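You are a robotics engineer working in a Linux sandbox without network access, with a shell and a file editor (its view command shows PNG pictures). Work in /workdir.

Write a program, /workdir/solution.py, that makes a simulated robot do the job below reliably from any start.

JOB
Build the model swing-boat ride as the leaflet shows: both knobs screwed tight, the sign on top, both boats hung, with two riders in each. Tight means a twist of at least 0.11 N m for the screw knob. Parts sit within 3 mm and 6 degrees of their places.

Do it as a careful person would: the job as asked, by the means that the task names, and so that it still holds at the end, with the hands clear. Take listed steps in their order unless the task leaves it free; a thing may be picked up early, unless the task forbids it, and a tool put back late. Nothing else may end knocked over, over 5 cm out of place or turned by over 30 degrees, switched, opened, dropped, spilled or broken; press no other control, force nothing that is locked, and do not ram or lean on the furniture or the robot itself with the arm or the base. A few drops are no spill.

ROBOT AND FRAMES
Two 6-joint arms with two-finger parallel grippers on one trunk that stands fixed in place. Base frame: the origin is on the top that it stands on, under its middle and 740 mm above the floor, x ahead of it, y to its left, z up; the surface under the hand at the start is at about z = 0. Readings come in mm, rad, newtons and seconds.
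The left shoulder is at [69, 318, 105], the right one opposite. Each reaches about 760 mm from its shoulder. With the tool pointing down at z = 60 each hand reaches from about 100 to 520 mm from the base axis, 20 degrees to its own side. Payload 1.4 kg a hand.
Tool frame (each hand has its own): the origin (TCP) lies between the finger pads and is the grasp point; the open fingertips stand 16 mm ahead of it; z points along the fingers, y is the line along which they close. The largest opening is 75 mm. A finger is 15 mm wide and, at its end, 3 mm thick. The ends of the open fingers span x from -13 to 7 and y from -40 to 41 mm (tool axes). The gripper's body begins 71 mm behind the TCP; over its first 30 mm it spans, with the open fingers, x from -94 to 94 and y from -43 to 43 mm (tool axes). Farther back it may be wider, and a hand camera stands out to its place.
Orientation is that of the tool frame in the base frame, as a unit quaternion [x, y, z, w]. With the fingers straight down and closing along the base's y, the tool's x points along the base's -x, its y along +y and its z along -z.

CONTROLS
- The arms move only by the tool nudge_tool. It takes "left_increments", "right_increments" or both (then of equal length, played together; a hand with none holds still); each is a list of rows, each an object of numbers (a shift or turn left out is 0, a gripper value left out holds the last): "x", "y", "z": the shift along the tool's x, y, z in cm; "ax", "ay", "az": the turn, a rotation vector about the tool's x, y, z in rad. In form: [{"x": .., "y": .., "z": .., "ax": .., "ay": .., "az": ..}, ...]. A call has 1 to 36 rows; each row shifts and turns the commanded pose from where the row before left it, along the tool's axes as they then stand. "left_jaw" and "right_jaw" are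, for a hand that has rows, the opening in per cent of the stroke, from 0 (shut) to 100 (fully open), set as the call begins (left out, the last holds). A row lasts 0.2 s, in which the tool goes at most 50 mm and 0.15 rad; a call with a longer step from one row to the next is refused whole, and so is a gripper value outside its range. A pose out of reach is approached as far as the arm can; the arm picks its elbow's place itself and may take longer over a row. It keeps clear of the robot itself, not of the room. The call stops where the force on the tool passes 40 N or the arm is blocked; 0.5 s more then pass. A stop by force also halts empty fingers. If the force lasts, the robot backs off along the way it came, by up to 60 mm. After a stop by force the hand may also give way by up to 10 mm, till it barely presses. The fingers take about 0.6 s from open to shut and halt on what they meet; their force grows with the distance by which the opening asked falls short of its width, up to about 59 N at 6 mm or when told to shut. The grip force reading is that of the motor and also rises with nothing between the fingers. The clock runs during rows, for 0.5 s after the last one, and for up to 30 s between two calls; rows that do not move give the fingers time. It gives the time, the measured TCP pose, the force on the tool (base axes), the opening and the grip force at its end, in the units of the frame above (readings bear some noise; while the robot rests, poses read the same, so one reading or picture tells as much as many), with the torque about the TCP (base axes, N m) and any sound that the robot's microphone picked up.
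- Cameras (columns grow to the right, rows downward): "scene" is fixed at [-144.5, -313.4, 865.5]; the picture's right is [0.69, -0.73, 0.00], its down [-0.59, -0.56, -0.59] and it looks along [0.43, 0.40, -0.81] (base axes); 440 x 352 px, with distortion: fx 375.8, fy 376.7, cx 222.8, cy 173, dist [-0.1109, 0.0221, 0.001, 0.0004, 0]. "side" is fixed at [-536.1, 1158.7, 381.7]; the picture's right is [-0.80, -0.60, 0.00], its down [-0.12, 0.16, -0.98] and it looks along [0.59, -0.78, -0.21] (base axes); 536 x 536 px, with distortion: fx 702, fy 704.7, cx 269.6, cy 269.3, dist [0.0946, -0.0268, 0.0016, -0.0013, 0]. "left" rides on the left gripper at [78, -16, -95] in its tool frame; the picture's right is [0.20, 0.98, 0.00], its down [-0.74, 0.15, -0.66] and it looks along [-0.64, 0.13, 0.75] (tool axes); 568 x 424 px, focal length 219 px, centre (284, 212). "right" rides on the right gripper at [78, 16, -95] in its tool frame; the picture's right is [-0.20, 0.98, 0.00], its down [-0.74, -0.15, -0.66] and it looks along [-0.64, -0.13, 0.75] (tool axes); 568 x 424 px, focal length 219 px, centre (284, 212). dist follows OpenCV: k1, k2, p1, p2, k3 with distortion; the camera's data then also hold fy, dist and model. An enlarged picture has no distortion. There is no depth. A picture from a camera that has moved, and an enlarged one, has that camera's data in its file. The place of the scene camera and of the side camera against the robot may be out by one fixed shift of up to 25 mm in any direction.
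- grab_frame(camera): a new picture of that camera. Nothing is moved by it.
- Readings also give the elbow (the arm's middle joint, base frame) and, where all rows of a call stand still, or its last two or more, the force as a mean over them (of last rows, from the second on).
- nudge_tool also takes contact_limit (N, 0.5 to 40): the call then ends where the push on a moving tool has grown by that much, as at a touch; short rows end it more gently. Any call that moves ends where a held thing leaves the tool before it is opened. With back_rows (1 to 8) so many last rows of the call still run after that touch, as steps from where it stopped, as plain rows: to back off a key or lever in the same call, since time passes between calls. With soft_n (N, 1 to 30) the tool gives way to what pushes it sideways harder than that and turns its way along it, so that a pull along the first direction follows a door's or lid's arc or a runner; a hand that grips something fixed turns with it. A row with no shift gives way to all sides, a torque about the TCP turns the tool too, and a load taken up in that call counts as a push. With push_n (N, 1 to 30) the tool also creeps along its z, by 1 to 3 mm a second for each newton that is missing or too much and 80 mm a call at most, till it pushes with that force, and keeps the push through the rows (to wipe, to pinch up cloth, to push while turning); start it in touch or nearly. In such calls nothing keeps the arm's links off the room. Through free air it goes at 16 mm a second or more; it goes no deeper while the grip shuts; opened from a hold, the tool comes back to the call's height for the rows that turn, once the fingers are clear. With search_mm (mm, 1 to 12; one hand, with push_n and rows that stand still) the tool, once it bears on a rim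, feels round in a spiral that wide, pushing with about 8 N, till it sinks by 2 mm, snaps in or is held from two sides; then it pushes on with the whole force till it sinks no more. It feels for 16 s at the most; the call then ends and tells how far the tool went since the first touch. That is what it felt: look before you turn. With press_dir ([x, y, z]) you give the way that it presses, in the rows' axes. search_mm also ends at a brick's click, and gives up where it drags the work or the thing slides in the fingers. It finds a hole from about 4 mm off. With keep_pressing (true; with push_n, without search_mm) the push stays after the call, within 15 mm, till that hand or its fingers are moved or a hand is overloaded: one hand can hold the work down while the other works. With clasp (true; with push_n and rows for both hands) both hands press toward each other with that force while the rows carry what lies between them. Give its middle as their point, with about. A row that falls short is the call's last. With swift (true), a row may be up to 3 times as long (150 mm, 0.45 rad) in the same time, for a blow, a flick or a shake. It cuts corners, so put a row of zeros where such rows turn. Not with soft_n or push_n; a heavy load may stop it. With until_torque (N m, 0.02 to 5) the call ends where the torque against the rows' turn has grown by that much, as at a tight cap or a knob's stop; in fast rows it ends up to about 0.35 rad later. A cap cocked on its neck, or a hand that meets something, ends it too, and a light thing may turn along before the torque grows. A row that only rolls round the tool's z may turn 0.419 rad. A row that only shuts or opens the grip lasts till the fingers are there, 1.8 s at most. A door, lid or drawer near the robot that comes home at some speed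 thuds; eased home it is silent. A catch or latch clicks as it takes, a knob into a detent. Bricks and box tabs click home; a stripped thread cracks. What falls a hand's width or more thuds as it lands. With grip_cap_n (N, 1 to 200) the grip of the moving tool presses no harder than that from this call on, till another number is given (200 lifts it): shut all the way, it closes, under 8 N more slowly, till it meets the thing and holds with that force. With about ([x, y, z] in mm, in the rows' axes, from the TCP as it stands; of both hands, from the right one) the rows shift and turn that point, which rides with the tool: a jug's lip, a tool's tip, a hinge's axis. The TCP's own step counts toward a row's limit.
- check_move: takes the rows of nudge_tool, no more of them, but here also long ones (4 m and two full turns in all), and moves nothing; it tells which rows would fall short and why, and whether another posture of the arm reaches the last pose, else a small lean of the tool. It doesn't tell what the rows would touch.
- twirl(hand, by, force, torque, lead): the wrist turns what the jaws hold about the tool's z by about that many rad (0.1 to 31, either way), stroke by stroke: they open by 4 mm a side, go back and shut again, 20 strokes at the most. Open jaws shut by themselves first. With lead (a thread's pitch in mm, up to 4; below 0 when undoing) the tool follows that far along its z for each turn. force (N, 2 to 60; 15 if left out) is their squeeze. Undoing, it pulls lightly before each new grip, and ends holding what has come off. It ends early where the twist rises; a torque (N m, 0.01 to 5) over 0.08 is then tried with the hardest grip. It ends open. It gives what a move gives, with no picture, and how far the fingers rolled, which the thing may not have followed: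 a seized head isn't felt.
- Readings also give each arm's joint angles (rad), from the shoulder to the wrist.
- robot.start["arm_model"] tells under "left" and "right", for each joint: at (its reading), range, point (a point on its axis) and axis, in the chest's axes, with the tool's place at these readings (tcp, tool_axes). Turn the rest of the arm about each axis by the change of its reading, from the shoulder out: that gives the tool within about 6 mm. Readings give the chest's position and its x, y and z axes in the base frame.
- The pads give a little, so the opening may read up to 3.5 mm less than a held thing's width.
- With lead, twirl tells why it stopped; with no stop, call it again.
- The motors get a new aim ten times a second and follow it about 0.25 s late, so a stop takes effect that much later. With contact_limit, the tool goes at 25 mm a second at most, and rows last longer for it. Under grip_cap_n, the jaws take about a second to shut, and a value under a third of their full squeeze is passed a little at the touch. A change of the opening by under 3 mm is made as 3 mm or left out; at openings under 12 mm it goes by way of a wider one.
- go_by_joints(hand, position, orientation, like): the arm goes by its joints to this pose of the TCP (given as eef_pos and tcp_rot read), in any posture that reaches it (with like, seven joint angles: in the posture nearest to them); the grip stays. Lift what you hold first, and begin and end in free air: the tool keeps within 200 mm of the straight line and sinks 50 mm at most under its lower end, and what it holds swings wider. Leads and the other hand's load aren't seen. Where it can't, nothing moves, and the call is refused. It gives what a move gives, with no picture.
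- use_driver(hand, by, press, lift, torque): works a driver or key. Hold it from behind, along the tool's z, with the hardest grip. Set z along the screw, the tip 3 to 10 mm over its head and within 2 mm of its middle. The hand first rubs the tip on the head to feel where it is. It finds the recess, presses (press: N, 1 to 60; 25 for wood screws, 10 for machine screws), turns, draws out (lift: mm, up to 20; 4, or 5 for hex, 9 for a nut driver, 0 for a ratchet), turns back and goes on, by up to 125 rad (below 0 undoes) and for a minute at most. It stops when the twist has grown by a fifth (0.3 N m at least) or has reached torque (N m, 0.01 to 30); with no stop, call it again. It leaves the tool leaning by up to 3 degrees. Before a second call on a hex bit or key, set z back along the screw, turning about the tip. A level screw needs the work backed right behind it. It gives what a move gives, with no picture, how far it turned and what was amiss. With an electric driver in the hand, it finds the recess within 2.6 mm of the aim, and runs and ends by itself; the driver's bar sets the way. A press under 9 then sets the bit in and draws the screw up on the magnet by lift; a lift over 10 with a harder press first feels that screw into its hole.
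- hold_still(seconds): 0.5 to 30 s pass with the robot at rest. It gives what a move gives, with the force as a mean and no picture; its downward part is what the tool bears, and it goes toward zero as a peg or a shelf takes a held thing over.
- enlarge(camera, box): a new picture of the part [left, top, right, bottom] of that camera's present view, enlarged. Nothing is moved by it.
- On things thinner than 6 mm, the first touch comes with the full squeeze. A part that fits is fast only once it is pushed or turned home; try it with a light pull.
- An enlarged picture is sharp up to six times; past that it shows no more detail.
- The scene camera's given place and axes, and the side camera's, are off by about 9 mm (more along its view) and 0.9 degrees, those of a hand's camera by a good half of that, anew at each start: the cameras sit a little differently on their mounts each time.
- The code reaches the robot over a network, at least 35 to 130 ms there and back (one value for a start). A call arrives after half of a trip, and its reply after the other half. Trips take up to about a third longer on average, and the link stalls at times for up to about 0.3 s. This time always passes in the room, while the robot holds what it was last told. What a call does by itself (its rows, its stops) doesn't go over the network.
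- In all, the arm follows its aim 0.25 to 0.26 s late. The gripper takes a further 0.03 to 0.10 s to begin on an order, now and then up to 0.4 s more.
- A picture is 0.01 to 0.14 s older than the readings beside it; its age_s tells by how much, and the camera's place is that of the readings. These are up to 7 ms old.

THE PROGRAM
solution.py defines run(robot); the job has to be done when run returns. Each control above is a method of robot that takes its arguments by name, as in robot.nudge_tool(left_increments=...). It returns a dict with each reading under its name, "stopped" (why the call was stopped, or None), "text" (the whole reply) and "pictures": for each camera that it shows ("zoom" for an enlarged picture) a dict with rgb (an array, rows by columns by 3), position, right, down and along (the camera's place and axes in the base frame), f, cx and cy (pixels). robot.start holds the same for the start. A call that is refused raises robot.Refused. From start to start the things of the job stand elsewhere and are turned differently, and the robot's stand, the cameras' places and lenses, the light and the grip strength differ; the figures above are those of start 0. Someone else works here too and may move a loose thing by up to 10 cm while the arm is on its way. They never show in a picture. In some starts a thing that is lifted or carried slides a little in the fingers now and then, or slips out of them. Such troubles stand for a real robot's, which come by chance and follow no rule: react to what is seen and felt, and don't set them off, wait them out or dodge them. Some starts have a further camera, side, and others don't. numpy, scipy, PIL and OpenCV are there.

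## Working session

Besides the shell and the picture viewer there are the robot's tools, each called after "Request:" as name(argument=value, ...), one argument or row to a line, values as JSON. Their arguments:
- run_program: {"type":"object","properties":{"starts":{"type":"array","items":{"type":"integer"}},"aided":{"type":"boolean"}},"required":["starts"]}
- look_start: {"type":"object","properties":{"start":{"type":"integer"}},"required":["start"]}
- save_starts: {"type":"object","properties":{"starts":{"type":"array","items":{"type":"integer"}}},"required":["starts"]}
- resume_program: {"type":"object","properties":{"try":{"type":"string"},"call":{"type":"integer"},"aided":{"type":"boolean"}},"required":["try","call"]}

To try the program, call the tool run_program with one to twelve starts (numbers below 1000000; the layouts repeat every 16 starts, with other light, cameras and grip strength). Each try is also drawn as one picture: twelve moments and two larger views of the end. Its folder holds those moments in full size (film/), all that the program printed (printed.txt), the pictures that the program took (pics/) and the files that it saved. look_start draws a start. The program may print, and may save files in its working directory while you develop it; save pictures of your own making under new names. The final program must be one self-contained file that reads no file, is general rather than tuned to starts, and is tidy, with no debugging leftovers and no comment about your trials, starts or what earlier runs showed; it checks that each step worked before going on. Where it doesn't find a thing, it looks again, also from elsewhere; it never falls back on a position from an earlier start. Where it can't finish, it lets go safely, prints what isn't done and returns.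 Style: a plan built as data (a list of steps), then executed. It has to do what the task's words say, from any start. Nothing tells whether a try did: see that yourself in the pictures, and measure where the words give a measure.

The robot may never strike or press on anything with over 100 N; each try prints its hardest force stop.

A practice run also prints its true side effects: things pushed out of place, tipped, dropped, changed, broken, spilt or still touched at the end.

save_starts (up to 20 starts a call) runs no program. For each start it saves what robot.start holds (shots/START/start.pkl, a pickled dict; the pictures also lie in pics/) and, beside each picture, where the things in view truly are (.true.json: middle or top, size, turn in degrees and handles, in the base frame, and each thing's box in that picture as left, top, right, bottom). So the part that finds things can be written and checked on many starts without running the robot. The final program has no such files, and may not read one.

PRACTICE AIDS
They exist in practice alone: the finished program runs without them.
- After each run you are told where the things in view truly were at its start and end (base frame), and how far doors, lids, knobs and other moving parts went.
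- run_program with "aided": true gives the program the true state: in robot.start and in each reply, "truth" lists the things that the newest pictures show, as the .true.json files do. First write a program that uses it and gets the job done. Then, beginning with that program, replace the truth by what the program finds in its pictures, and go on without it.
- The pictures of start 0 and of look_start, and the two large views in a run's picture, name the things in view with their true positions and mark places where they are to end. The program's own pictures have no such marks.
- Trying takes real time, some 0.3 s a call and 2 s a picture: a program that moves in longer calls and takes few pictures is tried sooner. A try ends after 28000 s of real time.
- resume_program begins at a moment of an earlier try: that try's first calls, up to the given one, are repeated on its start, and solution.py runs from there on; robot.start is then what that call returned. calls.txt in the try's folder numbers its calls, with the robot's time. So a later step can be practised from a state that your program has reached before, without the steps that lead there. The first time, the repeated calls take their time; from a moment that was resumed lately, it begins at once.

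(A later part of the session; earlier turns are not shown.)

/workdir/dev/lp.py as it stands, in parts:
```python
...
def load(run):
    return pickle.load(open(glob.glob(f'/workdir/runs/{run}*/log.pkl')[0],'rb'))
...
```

```bash
cd /workdir/dev; cat p6_arm.py p7_plan.py p8_act.py p9_steps.py
```

```text
# ---------------------------------------------------------------- the arms

STROKE = 75.0
OFFSET_DOUBT = np.radians([2.5, 0.6, 0.7, 2.5, 1.3, 1.4])
SLACK = np.radians([0.14, 0.03, 0.0, 0.03, 0.075, 0.055])
SAG = np.radians([0, 0.2, -0.05, 0.33, 0.7, 0]) / 100
FRICTION = np.radians([0.27, 0.6, 0.5, 0.5, 0.4, 0.37])
STIFFNESS = 1000 * np.array([80, 80, 80, 12, 10, 10])
GRIPPER_MIDDLE = (-40, 0, -90)
ELBOW_LIMIT = np.radians(152)
ROW_KEYS = ("x", "y", "z", "ax", "ay", "az")


class Arm:
    """An arm's readings, its last command, and where its tool truly is by the errors learnt from pictures."""

    def __init__(self, world, name, start):
        self.world, self.name = world, name
        self.kin = Kinematics(start["arm_model"][name], start["chest position"])
        self.kin.high[2] = min(self.kin.high[2], ELBOW_LIMIT)
        self.mount = Body(world, "mount", None, None, pose(self.kin.points[0]), spread(10, 6, 4, 0.4, 1.2))
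        self.offsets, self.stray = world.grow(OFFSET_DOUBT), world.grow(np.zeros(6))
        self.q, self.slack, self.bias, self.band = None, np.zeros(6), np.zeros(6), FRICTION
        self.cache, self.held = (None, None), None
        self.fingers = [Body(world, "finger", finger_shape(side), self, np.eye(4), spread()) for side in SIDES]
        self.read(start)
        self.command = self.aim = self.q
        lens = start["pictures"][name]
        mounted = inverse(self.kin.forward(self.q)[0]) @ camera_pose(lens)
        self.camera = Body(world, "camera", camera_shape(), self, mounted, spread(4, 4, 8, 0.6, 0.6, 0.6))
        self.palm = Body(world, "palm", palm_shape(), self, np.eye(4), spread())

    def read(self, reply):
        T = pose(reply[self.name + "_eef_pos"], Rotation.from_quat(reply[self.name + "_tcp_rot"]).as_matrix())
        q = self.kin.solve(T)
        if q is None:
            q = np.array(reply[self.name + "_joint angles"])[JOINTS]
        if self.q is not None and abs(q - self.q).max() > 0.002:
            self.slack = np.clip(self.slack - (q - self.q), -SLACK, SLACK)
            self.forget(0.08, min(0.9, np.exp(-4 * abs(q - self.q).max())))
        self.q, self.width = q, reply[self.name + "_gripper_width"]
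        self.force = np.array(reply[self.name + "_contact_force"])
        self.grip_force = reply[self.name + "_finger_force"]
        for finger, side in zip(self.fingers, SIDES):
            finger.local = shift(y=side * self.width / 2)

    def forget(self, degrees, kept=0.0):
        """Lets the joints' passing errors fade; new ones of this size take their place."""
        world, slots = self.world, self.stray
        world.state[slots] *= kept
        world.doubt[slots, :] *= kept
        world.doubt[:, slots] *= kept
        world.doubt[slots, slots] += np.eye(6) * np.radians(degrees) ** 2 * (1 - kept ** 2)

    def error(self, q):
        """True less read joint angles, leaving out what passes."""
        return self.world.state[self.offsets] - SAG * self.kin.jacobian(q, None, GRIPPER_MIDDLE)[2]

    def frames(self):
        key = self.q.tobytes() + self.world.state[self.mount.slots.start:self.stray.stop].tobytes() + self.mount.local.tobytes()
        if self.cache[0] != key:
            self.cache = key, self.chain(self.q, self.slack + self.world.state[self.stray])
        return self.cache[1]

    def chain(self, q, passing=0.0):
        """True tool pose, joint axes and joint points at these readings."""
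        T, axes, points = self.kin.forward(q + self.error(q) + passing)
        M = self.mount.pose @ shift(*-self.kin.points[0])
        return M @ T, axes @ M[:3, :3].T, apply(M, points)

    @property
    def pose(self):
        return self.frames()[0]

    def motions(self):
        _, axes, points = self.frames()
        G = self.mount.motions()
        G[:, self.offsets] = G[:, self.stray] = np.vstack([np.cross(points, axes).T, axes.T])
        return G

    def rides_on(self, other):
        return self is other

    def joints_for(self, T):
        """Readings at which the tool truly stands at T; None out of reach."""
        q = self.kin.solve(pose(self.kin.points[0]) @ inverse(self.mount.pose) @ T)
        return None if q is None else q - self.error(q)

    def joints_near(self, T):
        """The same for a pose close by, where the errors just seen still hold."""
        there, here = self.joints_for(T), self.joints_for(self.pose)
        if there is None or here is None:
            raise Setback(f"the {self.name} arm is out of reach")
        return self.q + there - here

    def lead(self, force, point):
        """How far the command has to lead the soft joints for a point riding on the tool to push with this force."""
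        return force @ self.kin.jacobian(self.q, None, apply(inverse(self.pose), point))[:3] / STIFFNESS

    def rows(self, commands):
        """Rows of nudge_tool that lead the command through these joint angles."""
        rows = []
        for q in commands:
            A, B = self.kin.forward(self.command)[0], self.kin.forward(q)[0]
            way, self.command = gap(A, B), q
            count = int(max(np.linalg.norm(way[:3]) / 48, np.linalg.norm(way[3:]) / 0.145)) + 1
            for k in range(count):
                step = inverse(between(A, B, k / count)) @ between(A, B, (k + 1) / count)
                rows.append(dict(zip(ROW_KEYS, np.r_[step[:3, 3] / 10, turn_of(step)].tolist())))
        return rows

    def balls(self, q):
        """Centres and radii of balls that cover the arm (first rows) and the gripper (last four)."""
        T, _, points = self.kin.forward(q)
        joints = np.vstack([points[0] * [1, 1, 0], points[1:4], apply(T, self.kin.wrist)])
        links = [np.linspace(a, b, count, endpoint=False) for a, b, count in zip(joints, joints[1:], (2, 6, 6, 2))]
        gripper = apply(T, [(-44, 0, -150), (-44, 0, -80), (-8, 0, -18), (88, 0, -112)])
        return np.vstack([*links, gripper]), np.r_[50, 50, [36] * 14, 38, 76, 64, 36]

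    def levers(self, q):
        """About how far (mm) the hand goes for a radian of each joint."""
        return np.linalg.norm(self.kin.jacobian(q)[:3], axis=0) * 0.6 + 60


# ---------------------------------------------------------------- planning

MAST = np.linspace((0, 0, 0), (-90, 15, 300), 8), 45.0


class Setback(Exception):
    """A step did not work out; the message says how."""


class Grip:
    """A way to hold a thing: the pads, `bite` mm ahead of the TCP, close on a point of it."""

    def __init__(self, point, azimuth, tilt, bite, width, opening, merit=0.0):
        self.point, self.azimuth, self.tilt = np.array(point, float), azimuth, tilt
        self.width, self.opening, self.merit = width, opening, merit
        self.pose = tool_pose(point, azimuth, tilt) @ shift(z=-bite)


class Space:
    """The free room round one arm, with everything else standing as it does now."""

    def __init__(self, arm, other, fixtures, skip=()):
        self.arm = arm
        bodies = [body for body in arm.world.bodies if body.shape and body not in skip and not body.rides_on(arm)]
        self.obstacles = [(body.shape, body.pose) for body in bodies] + fixtures
        self.middles = np.array([apply(T, shape.middle) for shape, T in self.obstacles])
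        self.radii = np.array([shape.radius for shape, _ in self.obstacles])
        centres, radii = other.balls(other.q) if other else (np.zeros((0, 3)), [])
        self.robot = np.vstack([centres, MAST[0]]), np.r_[radii, np.full(len(MAST[0]), MAST[1])]
        self.load = arm.held and arm.held not in skip and (arm.held.shape, arm.held.local)

    def hand_room(self, T, width, cap):
        arm = self.arm
        moving = [(finger.shape, shift(y=side * width / 2)) for finger, side in zip(arm.fingers, SIDES)]
        moving += [(arm.palm.shape, np.eye(4)), (arm.camera.shape, arm.camera.local)] + ([self.load] if self.load else [])
        for shape, local in moving:
            A = T @ local
            gaps = np.linalg.norm(self.middles - apply(A, shape.middle), axis=1) - self.radii - shape.radius
            for k in np.flatnonzero(gaps < cap):
                cap = apart(*self.obstacles[k], shape, A, cap)
                if cap <= 0:
                    return cap
        return cap

    def arm_room(self, q):
        """Distance of the arm from the robot's other parts and of its links from the things."""
        centres, radii = self.arm.balls(q)
        between_balls = lambda a, ra, b, rb: (np.linalg.norm(a[:, None] - b, axis=2) - ra[:, None] - rb).min()
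        room = min(between_balls(centres[2:], radii[2:], *self.robot),
                   between_balls(centres[-4:], radii[-4:], centres[:7], radii[:7]), 30)
        links = centres[3:-4]
        for k in np.flatnonzero(np.linalg.norm(self.middles[:, None] - links, axis=2).min(1) < self.radii + 50):
            shape, T = self.obstacles[k]
            room = min(room, shape.distance(apply(inverse(T), links), 70) - 40)
        return room

    def room(self, q, width, cap):
        if self.arm.kin.room(q) < 0.015:
            return -1.0
        cap = min(cap, self.arm_room(q))
        return cap if cap <= 0 else self.hand_room(self.arm.chain(q)[0], width, cap)

    def passable(self, a, b, width, margin):
        """Whether the straight way between two postures keeps the margin."""
        length = abs(b - a) @ self.arm.levers(a)
        done = 0.0
        while done < length:
            room = self.room(a + (b - a) * done / length, width, margin + 20)
            if room < margin:
                return False
            done += max(5.0, 1.5 * (room - margin / 2))
        return True

    def route(self, goal, width):
        """Postures that lead from the present one to the goal; two trees grow toward each other."""
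        start, kin = self.arm.q, self.arm.kin
        ends = min(self.room(q, width, 25) for q in (start, goal))
        random = np.random.default_rng(0)
        for margin in (min(14.0, 0.8 * ends), min(7.0, 0.6 * ends)):
            trees = [[start]], [[goal]]
            if self.passable(start, goal, width, margin):
                return [goal]
            for trial in range(250):
                own, other = trees[trial % 2], trees[1 - trial % 2]
                path = own[random.integers(len(own))]
                T = self.arm.chain(path[-1])[0]
                step = random.normal([0, 0, 60], [45, 45, 40]) * random.uniform(0.4, 1.6)
                q = self.arm.joints_for(pose(step) @ T @ spin(Y, -random.uniform(-10, 25)))
                if q is None:
                    continue
                q = np.clip(q, kin.low + 0.06, kin.high - 0.06)
                if self.room(q, width, margin + 1) < margin or not self.passable(path[-1], q, width, margin):
                    continue
                own.append(path + [q])
                for meeting in sorted(other, key=lambda p: -self.arm.chain(p[-1])[0][2, 3])[:2]:
                    if self.passable(q, meeting[-1], width, margin):
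                        whole = own[-1] + meeting[::-1]
                        return self.shortened(whole[::-1] if trial % 2 else whole, width, margin)[1:]
        raise Setback(f"the {self.arm.name} arm finds no free way")

    def shortened(self, path, width, margin):
        for skip in range(len(path) - 2, 0, -1):
            if self.passable(path[skip - 1], path[skip + 1], width, margin):
                del path[skip]
        return path

    def merit(self, poses, widths, least):
        """How good a series of tool poses is by its room, or None where one can't be taken."""
        postures = [self.arm.joints_for(T) for T in poses]
        joint_room = min(self.arm.kin.room(q) for q in postures)
        if joint_room < 0.05:
            return None
        room = 8.0
        for q, width in zip(postures, widths):
            room = self.room(q, width, room)
            if room < least:
                return None
        stretch = max(0.0, 0.9 - min(q[2] for q in postures))
        return np.log(room) + np.log(min(joint_room, 0.22)) / 2 - stretch


def grips_for(kind):
    """The ways in which each kind of part can be held."""
    all_round = range(0, 360, 10)
    if kind == "frame":
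        return [Grip((0, 0, 124), a, t, 6, 27, 46, -abs(t) / 50) for a in (0, 180) for t in range(-30, 51, 5)]
    if kind == "beam":
        return [Grip((0, 0, 0), a, t, 8, 18, 40, -abs(t) / 80) for a in (0, 180) for t in range(-35, 51, 5)]
    if kind == "knob":
        return [Grip((0, 0, 15), a, t, 8, 26, 46, -abs(t - 10) / 60) for a in all_round for t in range(-30, 51, 10)]
    if kind == "sign":
        return ([Grip((0, 0, 20), a, t, 4, 6, 30, -abs(t) / 80) for a in (0, 180) for t in range(-35, 56, 5)]
                + [Grip((0, 0, 16), a, t, 5, 68, STROKE, -0.7 - abs(t) / 80) for a in (90, 270) for t in range(-35, 56, 5)])
    if kind == "boat":
        return [Grip((0, 0, 128), a, t, 10, 7.6, 17, -abs(t) / 80) for a in (90, 270) for t in range(-35, 61, 5)]
    return [Grip((0, 0, 14), a, t, 11, 18, 27, -abs(t) / 200) for a in all_round for t in range(-35, 76, 5)]


# ---------------------------------------------------------------- moving and looking

FULL_GRIP = 200
STANDING = spread(1, 1, 0.05, 0.02, 0.02, 1)


class Hands:
    """The robot's controls, wrapped so that every reply and picture goes into the world's state."""

    def __init__(self, robot):
        self.robot, self.world, self.shapes = robot, World(), kit_shapes()
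        self.arms = [Arm(self.world, name, robot.start) for name in ("left", "right")]
        self.fixtures = [(Shape([box((-400, 900), (-1100, 1100), (-50, 0), "")], spacing=300), np.eye(4))]

    def things(self, *kinds):
        return [body for body in self.world.bodies if body.kind in (kinds or self.shapes)]

    def other(self, arm):
        return self.arms[arm is self.arms[0]]

    def space(self, arm, skip=()):
        return Space(arm, self.other(arm), self.fixtures, skip)

    def call(self, control, **arguments):
        reply = getattr(self.robot, control)(**arguments)
        for arm in self.arms:
            arm.read(reply)
        return reply

    def send(self, arm, commands, **options):
        """Leads the arm's command through these joint angles, a row each."""
        rows = arm.rows(commands)
        for first in range(0, len(rows), 36):
            reply = self.call("nudge_tool", **{arm.name + "_increments": rows[first:first + 36]}, **options)
            if reply["stopped"] or any("out of reach" in key for key in reply):
                arm.command = arm.aim = arm.q
                raise Setback(f"the {arm.name} arm stopped: {reply['stopped'] or 'out of reach'}")
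        arm.aim = arm.q

    def follow(self, arm, postures, pace=30.0, free=True):
        """Goes through the postures at about `pace` mm a row; each joint's command leads by its friction."""
        commands, here, aim = [], arm.q, arm.q if free else arm.aim
        for q in postures:
            rates = [arm.kin.jacobian(p) @ (q - aim) for p in (aim, q, (aim + q) / 2)]
            far = max(max(np.linalg.norm(rate[:3]), 300 * np.linalg.norm(rate[3:])) for rate in rates)
            step = q - here
            way = np.sign(step) * (abs(step) > 0.001)
            commands += list(np.linspace(aim, q, int(far / pace) + 2)[1:] + arm.bias + way * arm.band)
            here = aim = q
        self.send(arm, commands)
        arm.aim, short = aim, aim - arm.q
        if free and abs(short).max() > 0.03:
            arm.command = arm.command - short
        elif free:
            arm.bias += 0.35 * short * (abs(step) > 0.002)
            arm.band = np.clip(arm.band + 0.1 * short * way * (abs(step) > 0.01), 0.3 * FRICTION, 2 * FRICTION)

    def glide(self, arm, T, pace=6.0, free=True):
        """Takes the tool straight to a pose nearby."""
        start, step = arm.pose, gap(arm.pose, T)
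        count = int(max(np.linalg.norm(step[:3]) / 15, np.linalg.norm(step[3:]) / 0.1)) + 1
        self.follow(arm, [arm.joints_near(between(start, T, (k + 1) / count)) for k in range(count)], pace, free)

    def travel(self, arm, T, skip=()):
        goal = arm.joints_for(T)
        if arm.kin.room(goal) < 0.015:
            raise Setback(f"the {arm.name} arm can't reach there")
        self.follow(arm, self.space(arm, skip).route(goal, arm.width))

    def jaw(self, arm, opening, cap=FULL_GRIP):
        self.send(arm, [arm.command], grip_cap_n=cap, **{arm.name + "_jaw": float(np.clip(100 * opening / STROKE, 0, 100))})

    def pictures(self, arm, spots):
        """A picture of the hand's camera, and an enlarged one round each spot (a point and a radius)."""
        whole = Picture(self.robot.grab_frame(camera=arm.name)["pictures"][arm.name])
        pictures = [whole]
        for point, radius in spots:
            seen = apply(inverse(arm.camera.pose), point)
            half = whole.size / whole.size[1] * np.clip(radius * whole.f / max(seen[2], 40), 36, 150)
            middle = np.clip(whole.project(seen), half, whole.size - half)
            frame = np.r_[middle - half, middle + half].round().astype(int).tolist()
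            pictures.append(Picture(self.robot.enlarge(camera=arm.name, box=frame)["pictures"]["zoom"]))
        return pictures

    def look(self, arm, spots=(), extra=()):
        """Updates the world from the hand's camera; gives how well each thing in view matched."""
        pictures = self.pictures(arm, spots)
        doubt, match = self.world.fit(arm.camera, pictures, self.things() + list(extra))
        self.world.absorb(doubt)
        self.last = pictures
        return match


# ---------------------------------------------------------------- handling the parts

IN_HAND = spread(0.8, 0.3, 0.8, 0.5, 0.6, 0.5)
TURNS = {"frame": (0, 180), "beam": (0, 180), "sign": (0,), "boat": (0,),
         "knob": range(0, 360, 10), "rider": range(0, 360, 10)}
LIFT = {"frame": 30, "beam": 25, "sign": 30, "boat": 25, "knob": 25, "rider": 35}


class Handler(Hands):
    """Picks things up and lets them go."""

    def options(self, arm, thing, stations, widths):
        """The merit of each grip with which the arm can have the thing at all these poses."""
        space, found = self.space(arm, [thing]), {}
        for grip in grips_for(thing.kind):
            merit = space.merit([T @ grip.pose for T in stations], [getattr(grip, name) for name in widths], 1.0)
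            if merit is not None:
                found[grip.azimuth, grip.tilt, grip.width] = merit, grip
        return found

    def choose(self, arm, thing, stations):
        """The best grip for taking the thing to the stations, and the thing's turn there; None if there is none."""
        picks = self.options(arm, thing, [thing.pose, shift(z=LIFT[thing.kind]) @ thing.pose], ["opening"] * 2)
        places = self.options(arm, thing, stations, ["opening"] + ["width"] * (len(stations) - 1))
        pairs = [(merit + grip.merit + places[key][0], grip, turned) for (azimuth, *rest), (merit, grip) in picks.items()
                 for turned in TURNS[thing.kind] for key in [((azimuth + turned) % 360, *rest)] if key in places]
        return max(pairs, key=lambda pair: pair[0], default=None)

    def reach(self, arm, thing, grip, hover):
        """Brings the open fingers round the thing."""
        self.jaw(arm, grip.opening)
        self.travel(arm, shift(z=hover) @ thing.pose @ grip.pose)
        for height in (hover / 3, 0):
            self.look(arm, [(apply(thing.pose, grip.point), 40)])
            self.glide(arm, shift(z=height) @ thing.pose @ grip.pose)
        self.look(arm, [(apply(thing.pose, grip.point), 35)])

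    def pick(self, arm, thing, grip):
        self.reach(arm, thing, grip, LIFT[thing.kind])
        self.jaw(arm, 0)
        if not grip.width - 4 < arm.width < grip.width + 2:
            raise Setback(f"the fingers missed the {thing.kind}")
        off = apply(inverse(arm.pose) @ thing.pose, grip.point)[1]
        thing.put(arm, arm.pose @ shift(y=-off) @ inverse(arm.pose) @ thing.pose, IN_HAND, arm.pose)
        arm.held = thing
        self.glide(arm, shift(z=LIFT[thing.kind]) @ arm.pose, 4)
        thing.loosen(IN_HAND, arm.pose)
        return self.look(arm, [(apply(thing.pose, thing.shape.middle), thing.shape.radius)])

    def carry(self, arm, T, pace=6.0, free=True):
        """Takes the held thing straight to a pose nearby."""
        self.glide(arm, T @ inverse(arm.held.local), pace, free)

    def lean_to(self, arm, *poses, pace=2.5):
        """Aims the held thing at these poses in turn; it stays behind where it meets something."""
        self.follow(arm, [arm.joints_near(T @ inverse(arm.held.local)) for T in poses], pace, False)

    def watch(self, arm, point, radius, shaken=0.0):
        """Looks at a spot after a move in which the held thing may have slid or touched."""
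        if arm.held:
            arm.held.loosen(IN_HAND * (0.3 + 2 * shaken), arm.pose)
        if shaken:
            arm.forget(0.2 * shaken)
            self.things("base")[0].loosen(STANDING * shaken)
        return self.look(arm, [(point, radius)])

    def settle(self, arm, T, point, tolerance, tries=5):
        """Brings the held thing to a pose, till its point is within the tolerance (mm across, mm up, degrees turned)."""
        for _ in range(tries):
            miss = apply(arm.held.pose, point) - apply(T, point)
            turned = np.degrees(gap(T, arm.held.pose)[5])
            if np.all(abs(np.r_[np.linalg.norm(miss[:2]), miss[2], turned]) < tolerance):
                break
            self.carry(arm, T)

    def stir(self, arm, T, force, sway, twist):
        """Pushes the held thing down toward a pose while it sways (mm) and twists (degrees) less and less."""
        lead, commands = arm.lead(-force * Z, T[:3, 3]), []
        for row in range(30):
            size, phase = min(1, (row + 1) / 3, (29 - row) / 12), 2 * np.pi * row
            stirred = T @ shift(size * sway * np.sin(phase / 7), size * sway * np.sin(phase / 9.5))
            q = arm.joints_near(stirred @ spin(Z, size * twist * np.sin(phase / 8.2)) @ inverse(arm.held.local))
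            commands.append(q + arm.bias + lead * min(1, (row + 2) / 18))
        self.send(arm, commands)

    def let_go(self, arm, opening, parent, doubt):
        thing, arm.held = arm.held, None
        self.send(arm, [(arm.command + arm.q) / 2, arm.q + arm.bias])
        thing.put(parent, thing.pose, doubt)
        self.jaw(arm, opening)
```

```bash
cd /workdir/dev; for f in devlib.py ld.py x1.py x2.py x7.py x8.py x9.py x10.py t1.py g.py off.py; do echo "#### $f"; cat $f; done
```

```text
#### devlib.py


# ================= dev
import pickle,sys,types,os,time
np.set_printoptions(precision=2,suppress=True,linewidth=200)
NAMES={'ride base':('base',0),'a-frame':('frame',20),'cross beam':('beam',34),'swing boat':('boat',20),'rider doll':('rider',20),'ride sign':('sign',20),'screw knob':('knob',20),'frame board':('board',0),'boat board':('board',0)}
class Spy:
    Refused=None
    def __init__(s,r,n=0): s.r=r;s.n=n;s.start=r.start;s.Refused=r.Refused;s.truth=r.start.get('truth');s.last=r.start
    def __getattr__(s,k):
        f=getattr(s.r,k)
        def g(**kw):
            s.n+=1;r=f(**kw)
            if r.get('truth'): s.truth=r['truth']
            if 'time' in r: s.last=r
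            for key in r:
                if 'sound' in key or 'reach' in key or 'heard' in key: print('   #',s.n,key,r[key])
            if r.get('stopped'): print('   #',s.n,'STOPPED',r['stopped'])
            return r
        return g
def _mod():
    m=sys.modules.get(__name__) or types.ModuleType(__name__)
    for k,v in list(globals().items()):
        if isinstance(v,type) and v.__module__==__name__: setattr(m,k,v)
    sys.modules[__name__]=m
def checkpoint(B,tag):
    _mod();r=B.robot;B.robot=None;last=getattr(B,'last',None);B.last=None
    pickle.dump((B,r.n),open(f'ck_{r.n}_{tag}.pkl','wb'));B.robot=r;B.last=last;print('== checkpoint',tag,r.n,'t',r.last['time'])
def restore(robot,path):
    _mod();B,n=pickle.load(open(path,'rb'));B.robot=Spy(robot,n);B.__class__=Builder if 'Builder' in globals() else Handler
    for a in B.arms:
        if not hasattr(a,'bias'): a.aim=a.q;a.bias=(a.sticking[0]+a.sticking[2])/2;a.band=(a.sticking[2]-a.sticking[0])/2
    return B
def overlay(pic,scene,scale=1):
    im=(pic.rgb*255).astype(np.uint8).copy()
    for sh,T in scene:
        P=apply(T,sh.points[outline(pic,sh,T,scene,300)[0]])
        for q in pic.project(P): cv2.circle(im,tuple((q*16).round().clip(-1e6,1e6).astype(int).tolist()),10,(0,255,255) if sh.solids[0].colour!='green' else (255,0,255),-1,cv2.LINE_AA,4)
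    return im
def snap(B,arm,tag,pictures=None):
    for k,p in enumerate(pictures or B.last): cv2.imwrite(f'd{B.robot.n:04d}_{k}_{tag}.jpg',overlay(p,B.world.scene(arm.camera.pose))[...,::-1])
def fmt(e): return f'{e[:3]} {np.degrees(e[3:])}'
def mt(m): return ' '.join(f'{b.kind}:{v:.2f}' for b,v in m.items())
def truth(B,name): return [(t['centre'],t.get('yaw'),t.get('tilt')) for t in B.robot.truth if t['name']==name]
def seed_from_truth(B):
    tr={t['name']:t for t in B.robot.truth};T=lambda t:shift(*t['centre'][:2])@spin(Z,t['yaw'])
    FB,BB=T(tr['frame board']),T(tr['boat board'])
    L=[('board',FB),('board',BB),('base',T(tr['ride base']))]+[('frame',FB@shift(x,75,20)) for x in(70,-30)]+[('knob',FB@shift(x,-40,20)) for x in(70,-30)]+[('beam',FB@shift(0,-110,34))]
    L+=[('boat',BB@shift(x,70,20)) for x in(-70,30)]+[('rider',BB@shift(x,-100,20)) for x in(-85,-30,25,80)]+[('sign',BB@shift(0,-35,20))]
    for k,P in L: Body(B.world,k,B.shapes[k],None,P,spread(2,2,.05,.02,.02,1))
    far=max(apply(b.pose,b.shape.corners)[:,0].max() for b in B.things('board'))
    B.fixtures.append((Shape([box((0,100),(-150,500),(0,300),'')],spacing=100),shift(far+10,0,0)@spin(Y,25)))
def around(arm,az,r,z,tilt,roll=0): return tool_pose(arm.kin.points[0]*[1,1,0]+[r*np.cos(np.radians(az)),r*np.sin(np.radians(az)),z],az+roll,tilt)
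def rise(B):
    for arm in B.arms:
        T=arm.pose;out=unit((T[:3,3]-arm.kin.points[0])*[1,1,0])
        B.follow(arm,[arm.joints_for(pose(T[:3,3]+Z*up,turn(np.cross(out,Z)*np.radians(t))@T[:3,:3])) for up,t in((20,0),(50,8),(80,18),(115,30))],15)
def park(B,arm):
    B.travel(arm,around(arm,75 if arm.name=='left' else -45,230,250,30))
def dev_survey(B):
    L,R=B.arms;park(B,R)
    for arm,views in((L,((-20,0),(10,-30),(40,20),(-45,25))),(R,((50,0),(25,30),(45,-30)))):
        for az,roll in views:
            B.travel(arm,around(arm,az,210,215,25,roll));m=B.look(arm,extra=arm.fingers)
        park(B,arm)
#### ld.py
import sys,types,pickle,glob,os
os.system('cd /workdir/dev; cat p[0-9]*_*.py devlib.py > /tmp/lib.py')
m=types.ModuleType('<run_path>');sys.modules['<run_path>']=m;exec(compile(open('/tmp/lib.py').read(),'/tmp/lib.py','exec'),m.__dict__)
globals().update({k:v for k,v in m.__dict__.items() if not k.startswith('__')})
def ck(p): return pickle.load(open(glob.glob('/workdir/runs/'+p)[0],'rb'))[0]
#### x1.py
def run(robot):
    B=Hands(Spy(robot));seed_from_truth(B);rise(B);dev_survey(B);checkpoint(B,'survey')
    L=B.arms[0];base=B.things('base')[0]
    g=Grip((115.7,0,17),90,0,11,18.6,29);T=base.pose@g.pose
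    B.jaw(L,g.opening);B.travel(L,shift(z=30)@T);m=B.look(L,[(T[:3,3],45)]);print(mt(m));snap(B,L,'hover')
    T=base.pose@g.pose;B.glide(L,shift(z=8)@T);print(fmt(gap(L.pose,shift(z=8)@T)));m=B.look(L,[(T[:3,3],35)]);snap(B,L,'low')
    T=base.pose@g.pose;B.glide(L,T);print(fmt(gap(L.pose,T)));m=B.look(L,[(T[:3,3],35)]);snap(B,L,'in');print(fmt(gap(L.pose,base.pose@g.pose)))
    B.jaw(L,0);print(L.width,L.grip_force)
    P0=base.pose;T0=L.pose;rel=inverse(P0)@T0
    B.follow(L,[L.joints_near(P0@spin(Z,a)@shift(z=1)@rel) for a in range(5,56,5)],10,False)
    base.put(None,P0@spin(Z,55),spread(8,8,.5,.3,.3,5));L.forget(.5);m=B.look(L);print(mt(m),fmt(gap(P0@spin(Z,55),base.pose)),L.force);snap(B,L,'turned')
    B.jaw(L,27);B.glide(L,shift(z=40)@L.pose);L.forget(.1);base.loosen(spread(2,2,0,0,0,2));m=B.look(L);print(mt(m),base.pose[:3,3],heading(base.pose),truth(B,'ride base'))
    park(B,L)
#### x2.py
def move_base(B,goal):
    L=B.arms[0];base=B.things('base')[0];sp=B.space(L,[base]);c=[]
    for s in SIDES:
      for az in(90,270):
        for t in range(-20,41,10):
            g=Grip((s*115.7,0,17),az,t,11,18.6,29);m=sp.merit([between(base.pose,goal,k/3)@g.pose for k in range(4)],[29]*4,1)
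            if m is not None:c.append((m-abs(t)/50,g))
    m,g=max(c,key=lambda x:x[0]);print('base grip',m,g.point,g.azimuth,g.tilt)
    B.reach(L,base,g,30);B.jaw(L,0);P0=base.pose;rel=inverse(P0)@L.pose
    B.follow(L,[L.joints_near(shift(z=1)@between(P0,goal,k/8)@rel) for k in range(1,9)],10,False)
    base.put(None,goal,spread(8,8,.5,.3,.3,5));L.forget(.5);B.look(L)
    B.jaw(L,27);B.glide(L,shift(z=40)@L.pose);L.forget(.1);base.loosen(spread(2,2,0,0,0,2));m=B.look(L);print(mt(m),base.pose[:3,3],heading(base.pose),truth(B,'ride base'))
def run(robot):
    B=Handler(Spy(robot));seed_from_truth(B);rise(B);dev_survey(B);checkpoint(B,'survey')
    L=B.arms[0];base=B.things('base')[0]
    move_base(B,shift(330,170,0)@spin(Z,-60));checkpoint(B,'base')
    fr=B.things('frame')[0];G=base.pose@shift(100,0,22)
    m,g,tn=B.choose(L,fr,[G,shift(z=25)@G]);print(m,g.azimuth,g.tilt,tn)
    m=B.pick(L,fr,g);print(mt(m),L.width,fmt(gap(inverse(g.pose),fr.local)));snap(B,L,'held')
    G=G@spin(Z,tn)
    B.travel(L,shift(z=30)@G@inverse(fr.local));m=B.look(L,[(G[:3,3],60)]);print(mt(m),fmt(gap(inverse(g.pose),fr.local)));snap(B,L,'hover')
    G=base.pose@shift(100,0,22)@spin(Z,tn)
    B.glide(L,shift(z=19)@G@inverse(fr.local));m=B.look(L,[(G[:3,3],60)]);snap(B,L,'low')
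    G=base.pose@shift(100,0,22)@spin(Z,tn);print(mt(m),fmt(gap(G,fr.pose)));checkpoint(B,'low')
    B.robot.enlarge(camera='side',box=[200,200,400,400]);B.robot.enlarge(camera='scene',box=[150,90,270,200])
#### x7.py
def rel(thing,G): return fmt(gap(np.eye(4),inverse(G)@thing.pose))
def tuck(B,L,place,along,across,depth,tilt,roll=7):
    th=L.held;V=along+across-depth*Z;u,w=unit(along),unit(across)
    def at(a,c,z,part=1): return place()@shift(*(V+a*u+c*w+(depth+z)*Z))@pose(rotation=turn(np.cross(Z,u*tilt+w*roll)*np.radians(part)))@shift(*-V)
    def low(): return np.array([u,w,Z])@(apply(inverse(place())@th.pose,V)-V-depth*Z)
    o=[]
    for d in(1.8,2.6,1.2,3.4):
        B.carry(L,at(-5,-3,4));B.watch(L,place()[:3,3],50,.3);B.settle(L,at(-5,-3,2.5),V,(1.3,1.3,.5))
        B.lean_to(L,at(-5,-3,-d),at(-3,4,-d-.5),at(3,2.5,-4.5),pace=1.5);o.append(low())
        if low()[2]<-2.3: break
    else: print(*[x.round(1) for x in o]);return False
    B.lean_to(L,at(3,.5,-5,0),at(2,0,-9,0));o.append(low())
    if low()[2]>-6.5: B.stir(L,at(1.5,0,-9,0),.5,1.5,1.8);o.append(low())
    if low()[2]<-5.5: B.lean_to(L,at(0,0,-depth,0));B.stir(L,at(0,0,-depth,0),1.5,1,1);o.append(low())
    B.watch(L,place()[:3,3],50,1);print(*[x.round(1) for x in o],rel(th,place()),'piv',np.degrees(turn_of(th.local@g0.pose))[1].round(1))
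    return low()[2]<2.5-depth
def run(robot):
    global g0
    B=restore(robot,'/workdir/runs/011_start0/ck_35_base.pkl')
    L=B.arms[0];base=B.things('base')[0];L.aim=L.q
    for fr,s in zip(B.things('frame'),(1,-1)):
        G=base.pose@shift(s*100,0,22)
        m,g,tn=B.choose(L,fr,[G,shift(z=25)@G]);g0=g
        m=B.pick(L,fr,g)
        place=lambda:base.pose@shift(s*100,0,22)@spin(Z,tn)
        B.travel(L,shift(z=30)@place()@inverse(fr.local));B.watch(L,G[:3,3],60)
        for k,(sx,sy) in enumerate(((1,-1),(-1,-1),(1,1),(-1,1),(1,-1),(-1,-1),(1,1))):
            ok=tuck(B,L,place,30*sy*Y,6*sx*X,14,6);print('   ',ok,sx,sy)
            if ok and k>2: break
            B.glide(L,shift(z=18)@L.pose,3,False);B.watch(L,G[:3,3],60,1)
        B.let_go(L,g.opening,base,spread(1,2,2,2,1,1));B.glide(L,shift(z=20)@L.pose@shift(z=-25));m=B.look(L);print(rel(fr,place()),truth(B,'a-frame'),truth(B,'ride base'))
        fr.put(base,place(),spread(.3,.3,.1,.1,.2,.3))
    checkpoint(B,'frames')
#### x8.py
def rel(thing,G): return fmt(gap(np.eye(4),inverse(G)@thing.pose))
def run(robot):
    B=restore(robot,'/workdir/runs/024_start0/ck_219_frames.pkl')
    L=B.arms[0];base=B.things('base')[0]
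    bm=B.things('beam')[0];G=base.pose@shift(0,0,163)
    m,g,tn=B.choose(L,bm,[G,shift(z=28)@G]);print(m,g.azimuth,g.tilt,tn)
    m=B.pick(L,bm,g)
    place=lambda:base.pose@shift(0,0,163)@spin(Z,tn)
    at=lambda z:shift(z=z)@place()
    B.travel(L,at(36)@inverse(bm.local));B.watch(L,G[:3,3],110)
    for k in range(7):
        B.carry(L,at(26),free=k==0);B.watch(L,G[:3,3],110,.3);B.settle(L,at(23.5),np.zeros(3),(.8,1.2,.3));o=[rel(bm,place())]
        B.lean_to(L,at(16),pace=1.5);o.append(rel(bm,place()))
        if (inverse(place())@bm.pose)[2,3]>18.3: B.stir(L,at(16),0,2,1);o.append('stir '+rel(bm,place()))
        ok=(inverse(place())@bm.pose)[2,3]<18.3
        if ok: B.lean_to(L,at(0));o.append(rel(bm,place()));B.stir(L,at(0),1.5,1,.5)
        B.watch(L,G[:3,3],110,1);print(ok,*o,rel(bm,place()),truth(B,'cross beam'),sep=' | ')
        if ok and k>2: break
        B.glide(L,shift(z=26-(inverse(place())@bm.pose)[2,3])@L.pose,3,False)
    B.let_go(L,g.opening,base,spread(1,1,1,1,1,1));B.glide(L,shift(z=20)@L.pose@shift(z=-20));m=B.look(L);print(rel(bm,place()),truth(B,'cross beam'))
    bm.put(base,place(),spread(.4,.4,.1,.2,.1,.3));checkpoint(B,'beam')
    kn=B.things('knob')[0];G=base.pose@shift(-100,0,169)
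    m,g,tn=B.choose(L,kn,[G,shift(z=20)@G]);print(m,g.azimuth,g.tilt,tn)
    m=B.pick(L,kn,g);print(mt(m),L.width);snap(B,L,'held')
    place=lambda:base.pose@shift(-100,0,169)@spin(Z,tn)
    B.travel(L,at(24)@inverse(kn.local));B.watch(L,G[:3,3],40);B.carry(L,at(14));B.watch(L,G[:3,3],35);snap(B,L,'over');print(rel(kn,place()),np.degrees(L.q));checkpoint(B,'knob')
#### x9.py
def rel(thing,G): return fmt(gap(np.eye(4),inverse(G)@thing.pose))
def run(robot):
    B=restore(robot,'/workdir/runs/025_start0/ck_310_knob.pkl')
    L=B.arms[0];base=B.things('base')[0];kn=L.held
    place=lambda:base.pose@shift(-100,0,169)
    a0=heading(inverse(place())@kn.pose)
    at=lambda z,a:place()@shift(z=z)@spin(Z,a0+a)
    hi,lo=85,-15;height=lambda:(inverse(place())@kn.pose)[2,3]
    B.follow(L,[L.joints_near(at(14,a)@inverse(kn.local)) for a in np.linspace(0,hi,6)],15);B.watch(L,place()[:3,3],35)
    for k in range(6):
        B.settle(L,at(11,hi),np.zeros(3),(.4,1,5),8)
        B.lean_to(L,at(8,hi),pace=1);B.stir(L,at(7.5,hi),2.5,.8,0)
        B.watch(L,place()[:3,3],25,.2);print(rel(kn,at(0,hi)),truth(B,'screw knob')[-1])
        if height()<7.8: break
        B.carry(L,at(12,hi),free=False)
    hold=inverse(kn.local);z=height()
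    for s in range(24):
        o=[]
        for part in(np.linspace(hi,lo,9)[1:],) if z>.9 else np.linspace(hi,lo,9)[1:,None]:
            B.follow(L,[L.joints_near(at(z-1.5,a)@hold) for a in part],25,False)
            lag=np.degrees(gap(at(z,part[-1])@hold,L.pose)[5]);o.append((round(lag,1),B.robot.last['left_torque'][2]))
            if lag>1.5: break
        if L.held: B.let_go(L,38,base,spread(1,1,1,1,1,1))
        else: B.send(L,[L.q+L.bias]);B.jaw(L,38)
        kn.put(base,at(z-.3,0),spread(.6,.6,1,.3,.3,0));base.loosen(STANDING*.5)
        B.follow(L,[L.joints_near(at(z,a)@hold) for a in np.linspace(lo,hi,9)],28);B.look(L,[(place()[:3,3]+10*Z,28)]);z=height()
        print(s,o,rel(kn,at(0,0))[:20],truth(B,'screw knob')[-1],truth(B,'ride base')[0][1])
        if z<1.3: checkpoint(B,'near')
        if lag>1.5: break
        B.settle(L,at(z,hi),np.zeros(3),(1,1,5),0);B.jaw(L,0,15)
    B.glide(L,shift(z=25)@L.pose@shift(z=-15));snap(B,L,'tight');checkpoint(B,'tight')
#### x10.py
def rel(thing,G): return fmt(gap(np.eye(4),inverse(G)@thing.pose))
def run(robot):
    B=restore(robot,'/workdir/runs/028_start0/ck_515_near.pkl')
    L=B.arms[0];base=B.things('base')[0];kn=B.things('knob')[0]
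    for cap in(10,15,20,25,32,45,200):
        C=kn.pose;rel0=inverse(C)@L.pose;at=lambda a:C@spin(Z,a)@rel0
        B.jaw(L,0,cap);o=[];g=L.grip_force
        for a in(-4,-8,-12,-16,-22):
            B.follow(L,[L.joints_near(at(a))],8,False);o.append('%.1f/%.2f'%(np.degrees(gap(at(a),L.pose)[5]),B.robot.last['left_torque'][2]))
        B.send(L,[L.q+L.bias]);B.jaw(L,38);B.glide(L,at(0));base.loosen(STANDING*2);B.look(L)
        print(cap,g,*o,truth(B,'screw knob')[-1],truth(B,'ride base')[0][1],round(heading(base.pose),1))
#### t1.py
exec(open('/workdir/dev/ld.py').read())
B=ck('025*/ck_288*');L=B.arms[0];base=B.things('base')[0];sp=B.space(L)
for s in(-1,1):
  for t in(15,20,25,30,35,40,45,50):
    G=base.pose@shift(s*100,0,169);ok=[]
    for a in range(0,360,10):
        g=Grip((0,0,15),a,t,8,26,38)
        if sp.merit([G@g.pose,G@shift(z=12)@g.pose],[38,38],1) is not None: ok.append(a)
    print(s,t,len(ok),ok)
#### g.py
import sys,glob,numpy as np;sys.path.insert(0,'/workdir/dev');import lp
from PIL import Image
fs=[f for a in sys.argv[3:] for f in sorted(glob.glob(a))]
ims=[np.array(Image.open(f).convert('RGB')) for f in fs]
lp.grid(ims,int(sys.argv[1]),float(sys.argv[2]),[f.split('/')[-1] for f in fs])
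#### off.py
import sys,pickle,time,json,glob;sys.path.insert(0,'/workdir/dev');import lp
for f in('p0_head','p1_geom','p2_vision','p3_kin','p4_parts','p5_track','p6_arm','p7_plan'): exec(compile(open(f'/workdir/dev/{f}.py').read(),f,'exec'))
from scipy.optimize import least_squares
np.set_printoptions(precision=2,suppress=True,linewidth=200)
def camT(p): return pose(p['position'],Rotation.from_matrix(np.c_[p['right'],p['down'],p['along']]).as_matrix())
def rT(r,h): return pose(r[h+'_eef_pos'],Rotation.from_quat(r[h+'_tcp_rot']).as_matrix())
def overlay(pic,scene,scale=1):
    im=cv2.resize((pic.rgb*255).astype(np.uint8),None,fx=scale,fy=scale,interpolation=cv2.INTER_CUBIC)
    for sh,T in scene:
        if sh.solids[0].colour=='steel':
            P=apply(T,sh.points);P=P[P[:,2]>15]
        else: P=apply(T,sh.points[outline(pic,sh,T,scene,600)[0]])
        for q in (pic.project(P)+.5)*scale-.5: cv2.circle(im,tuple((q*16).round().clip(-1e6,1e6).astype(int).tolist()),12,(0,255,255) if sh.solids[0].colour!='green' else (255,0,255),-1,cv2.LINE_AA,4)
    return im
NAMES={'ride base':('base',0),'a-frame':('frame',20),'cross beam':('beam',34),'swing boat':('boat',20),'rider doll':('rider',20),'ride sign':('sign',20),'screw knob':('knob',20),'frame board':('board',0),'boat board':('board',0)}
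```

```bash
cd /workdir; ls start0/pics shots/0 shots/0/pics runs; python3 -c "
import json;d=json.load(open('shots/0/pics/000_scene.true.json'));print(json.dumps(d)[:3000])"
```

```text
runs:
002_start6
003_start14
004_start1
005_start1
006_start1
007_start1
007_start2
007_start8
008_start1
008_start12
008_start8
009_start1
010_start1
011_start0
012_start0
013_start0
014_start0
015_start0
016_start0
017_start0
018_start0
019_start0
020_start0
021_start0
022_start0
023_start0
024_start0
025_start0
026_start0
027_start0
028_start0
029_start0

shots/0:
pics
start.pkl

shots/0/pics:
000_left.json
000_left.png
000_left.true.json
000_right.json
000_right.png
000_right.true.json
000_scene.json
000_scene.png
000_scene.true.json
000_side.json
000_side.png
000_side.true.json

start0/pics:
000_left.json
000_left.png
000_right.json
000_right.png
000_scene.json
000_scene.png
000_side.json
000_side.png
{"time_s": 0.0, "things": [{"name": "ride base", "centre": [338.0, 174.0, 11.0], "size": [250.0, 130.0, 22.0], "yaw": -79.0, "tilt": 0, "foot_top_z": [0.0, 22.0], "box": [164, 122, 260, 192]}, {"name": "a-frame", "centre": [374.0, 496.0, 91.0], "size": [12.0, 113.0, 170.0], "yaw": -100.0, "tilt": 0, "foot_top_z": [6.0, 176.0], "box": [134, 54, 164, 102]}, {"name": "a-frame", "centre": [357.0, 398.0, 91.0], "size": [12.0, 113.0, 170.0], "yaw": -100.0, "tilt": 0, "foot_top_z": [6.0, 176.0], "box": [148, 72, 181, 120]}, {"name": "cross beam", "centre": [187.0, 499.0, 34.0], "size": [224.0, 22.0, 16.0], "yaw": -100.0, "tilt": 0, "foot_top_z": [26.0, 42.0], "box": [87, 98, 122, 146]}, {"name": "swing boat", "centre": [389.0, -34.0, 88.0], "size": [30.0, 94.0, 135.0], "yaw": -85.0, "tilt": 0, "foot_top_z": [20.0, 155.0], "box": [265, 149, 295, 195]}, {"name": "swing boat", "centre": [398.0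, -134.0, 88.0], "size": [30.0, 94.0, 135.0], "yaw": -85.0, "tilt": 0, "foot_top_z": [20.0, 155.0], "box": [297, 170, 327, 216]}, {"name": "rider doll", "centre": [218.0, -35.0, 39.0], "size": [18.0, 18.0, 39.0], "yaw": -85.0, "tilt": 0, "foot_top_z": [20.0, 59.0], "box": [234, 215, 241, 227]}, {"name": "rider doll", "centre": [223.0, -90.0, 39.0], "size": [18.0, 18.0, 39.0], "yaw": -85.0, "tilt": 0, "foot_top_z": [20.0, 59.0], "box": [252, 227, 259, 239]}, {"name": "rider doll", "centre": [228.0, -145.0, 39.0], "size": [18.0, 18.0, 39.0], "yaw": -85.0, "tilt": 0, "foot_top_z": [20.0, 59.0], "box": [270, 240, 278, 252]}, {"name": "rider doll", "centre": [234.0, -199.0, 39.0], "size": [18.0, 18.0, 39.0], "yaw": -85.0, "tilt": 0, "foot_top_z": [20.0, 59.0], "box": [289, 253, 298, 265]}, {"name": "ride sign", "centre": [291.0, -114.0, 33.0], "size": [68.0, 6.0, 47.0], "yaw": -85.0, "tilt": 0, "foot_top_z": [9.0, 56.0], "box": [268, 211, 293, 232]}, {"name": "screw knob", "centre": [261.0, 516.0, 34.0], "size": [26.0, 26.0, 28.0], "yaw": -100.0, "tilt": 0, "foot_top_z": [20.0, 48.0], "box": [113, 101, 122, 111]}, {"name": "screw knob", "centre": [244.0, 418.0, 34.0], "size": [26.0, 26.0, 28.0], "yaw": -100.0, "tilt": 0, "foot_top_z": [20.0, 48.0], "box": [127, 119, 137, 130]}, {"name": "frame board", "centre": [295.0, 480.0, 14.0], "size": [240.0, 280.0, 28.0], "yaw": -100.0, "tilt": 0, "foot_top_z": [0.0, 28.0], "box": [91, 73, 191, 157]}, {"name": "boat board", "centre": [326.0, -111.0, 10.0], "size": [240.0, 280.0, 20.0], "yaw": -85.0, "tilt": 0, "foot_top_z": [0.0, 20.0], "box": [217, 159, 350, 287]}]}
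```

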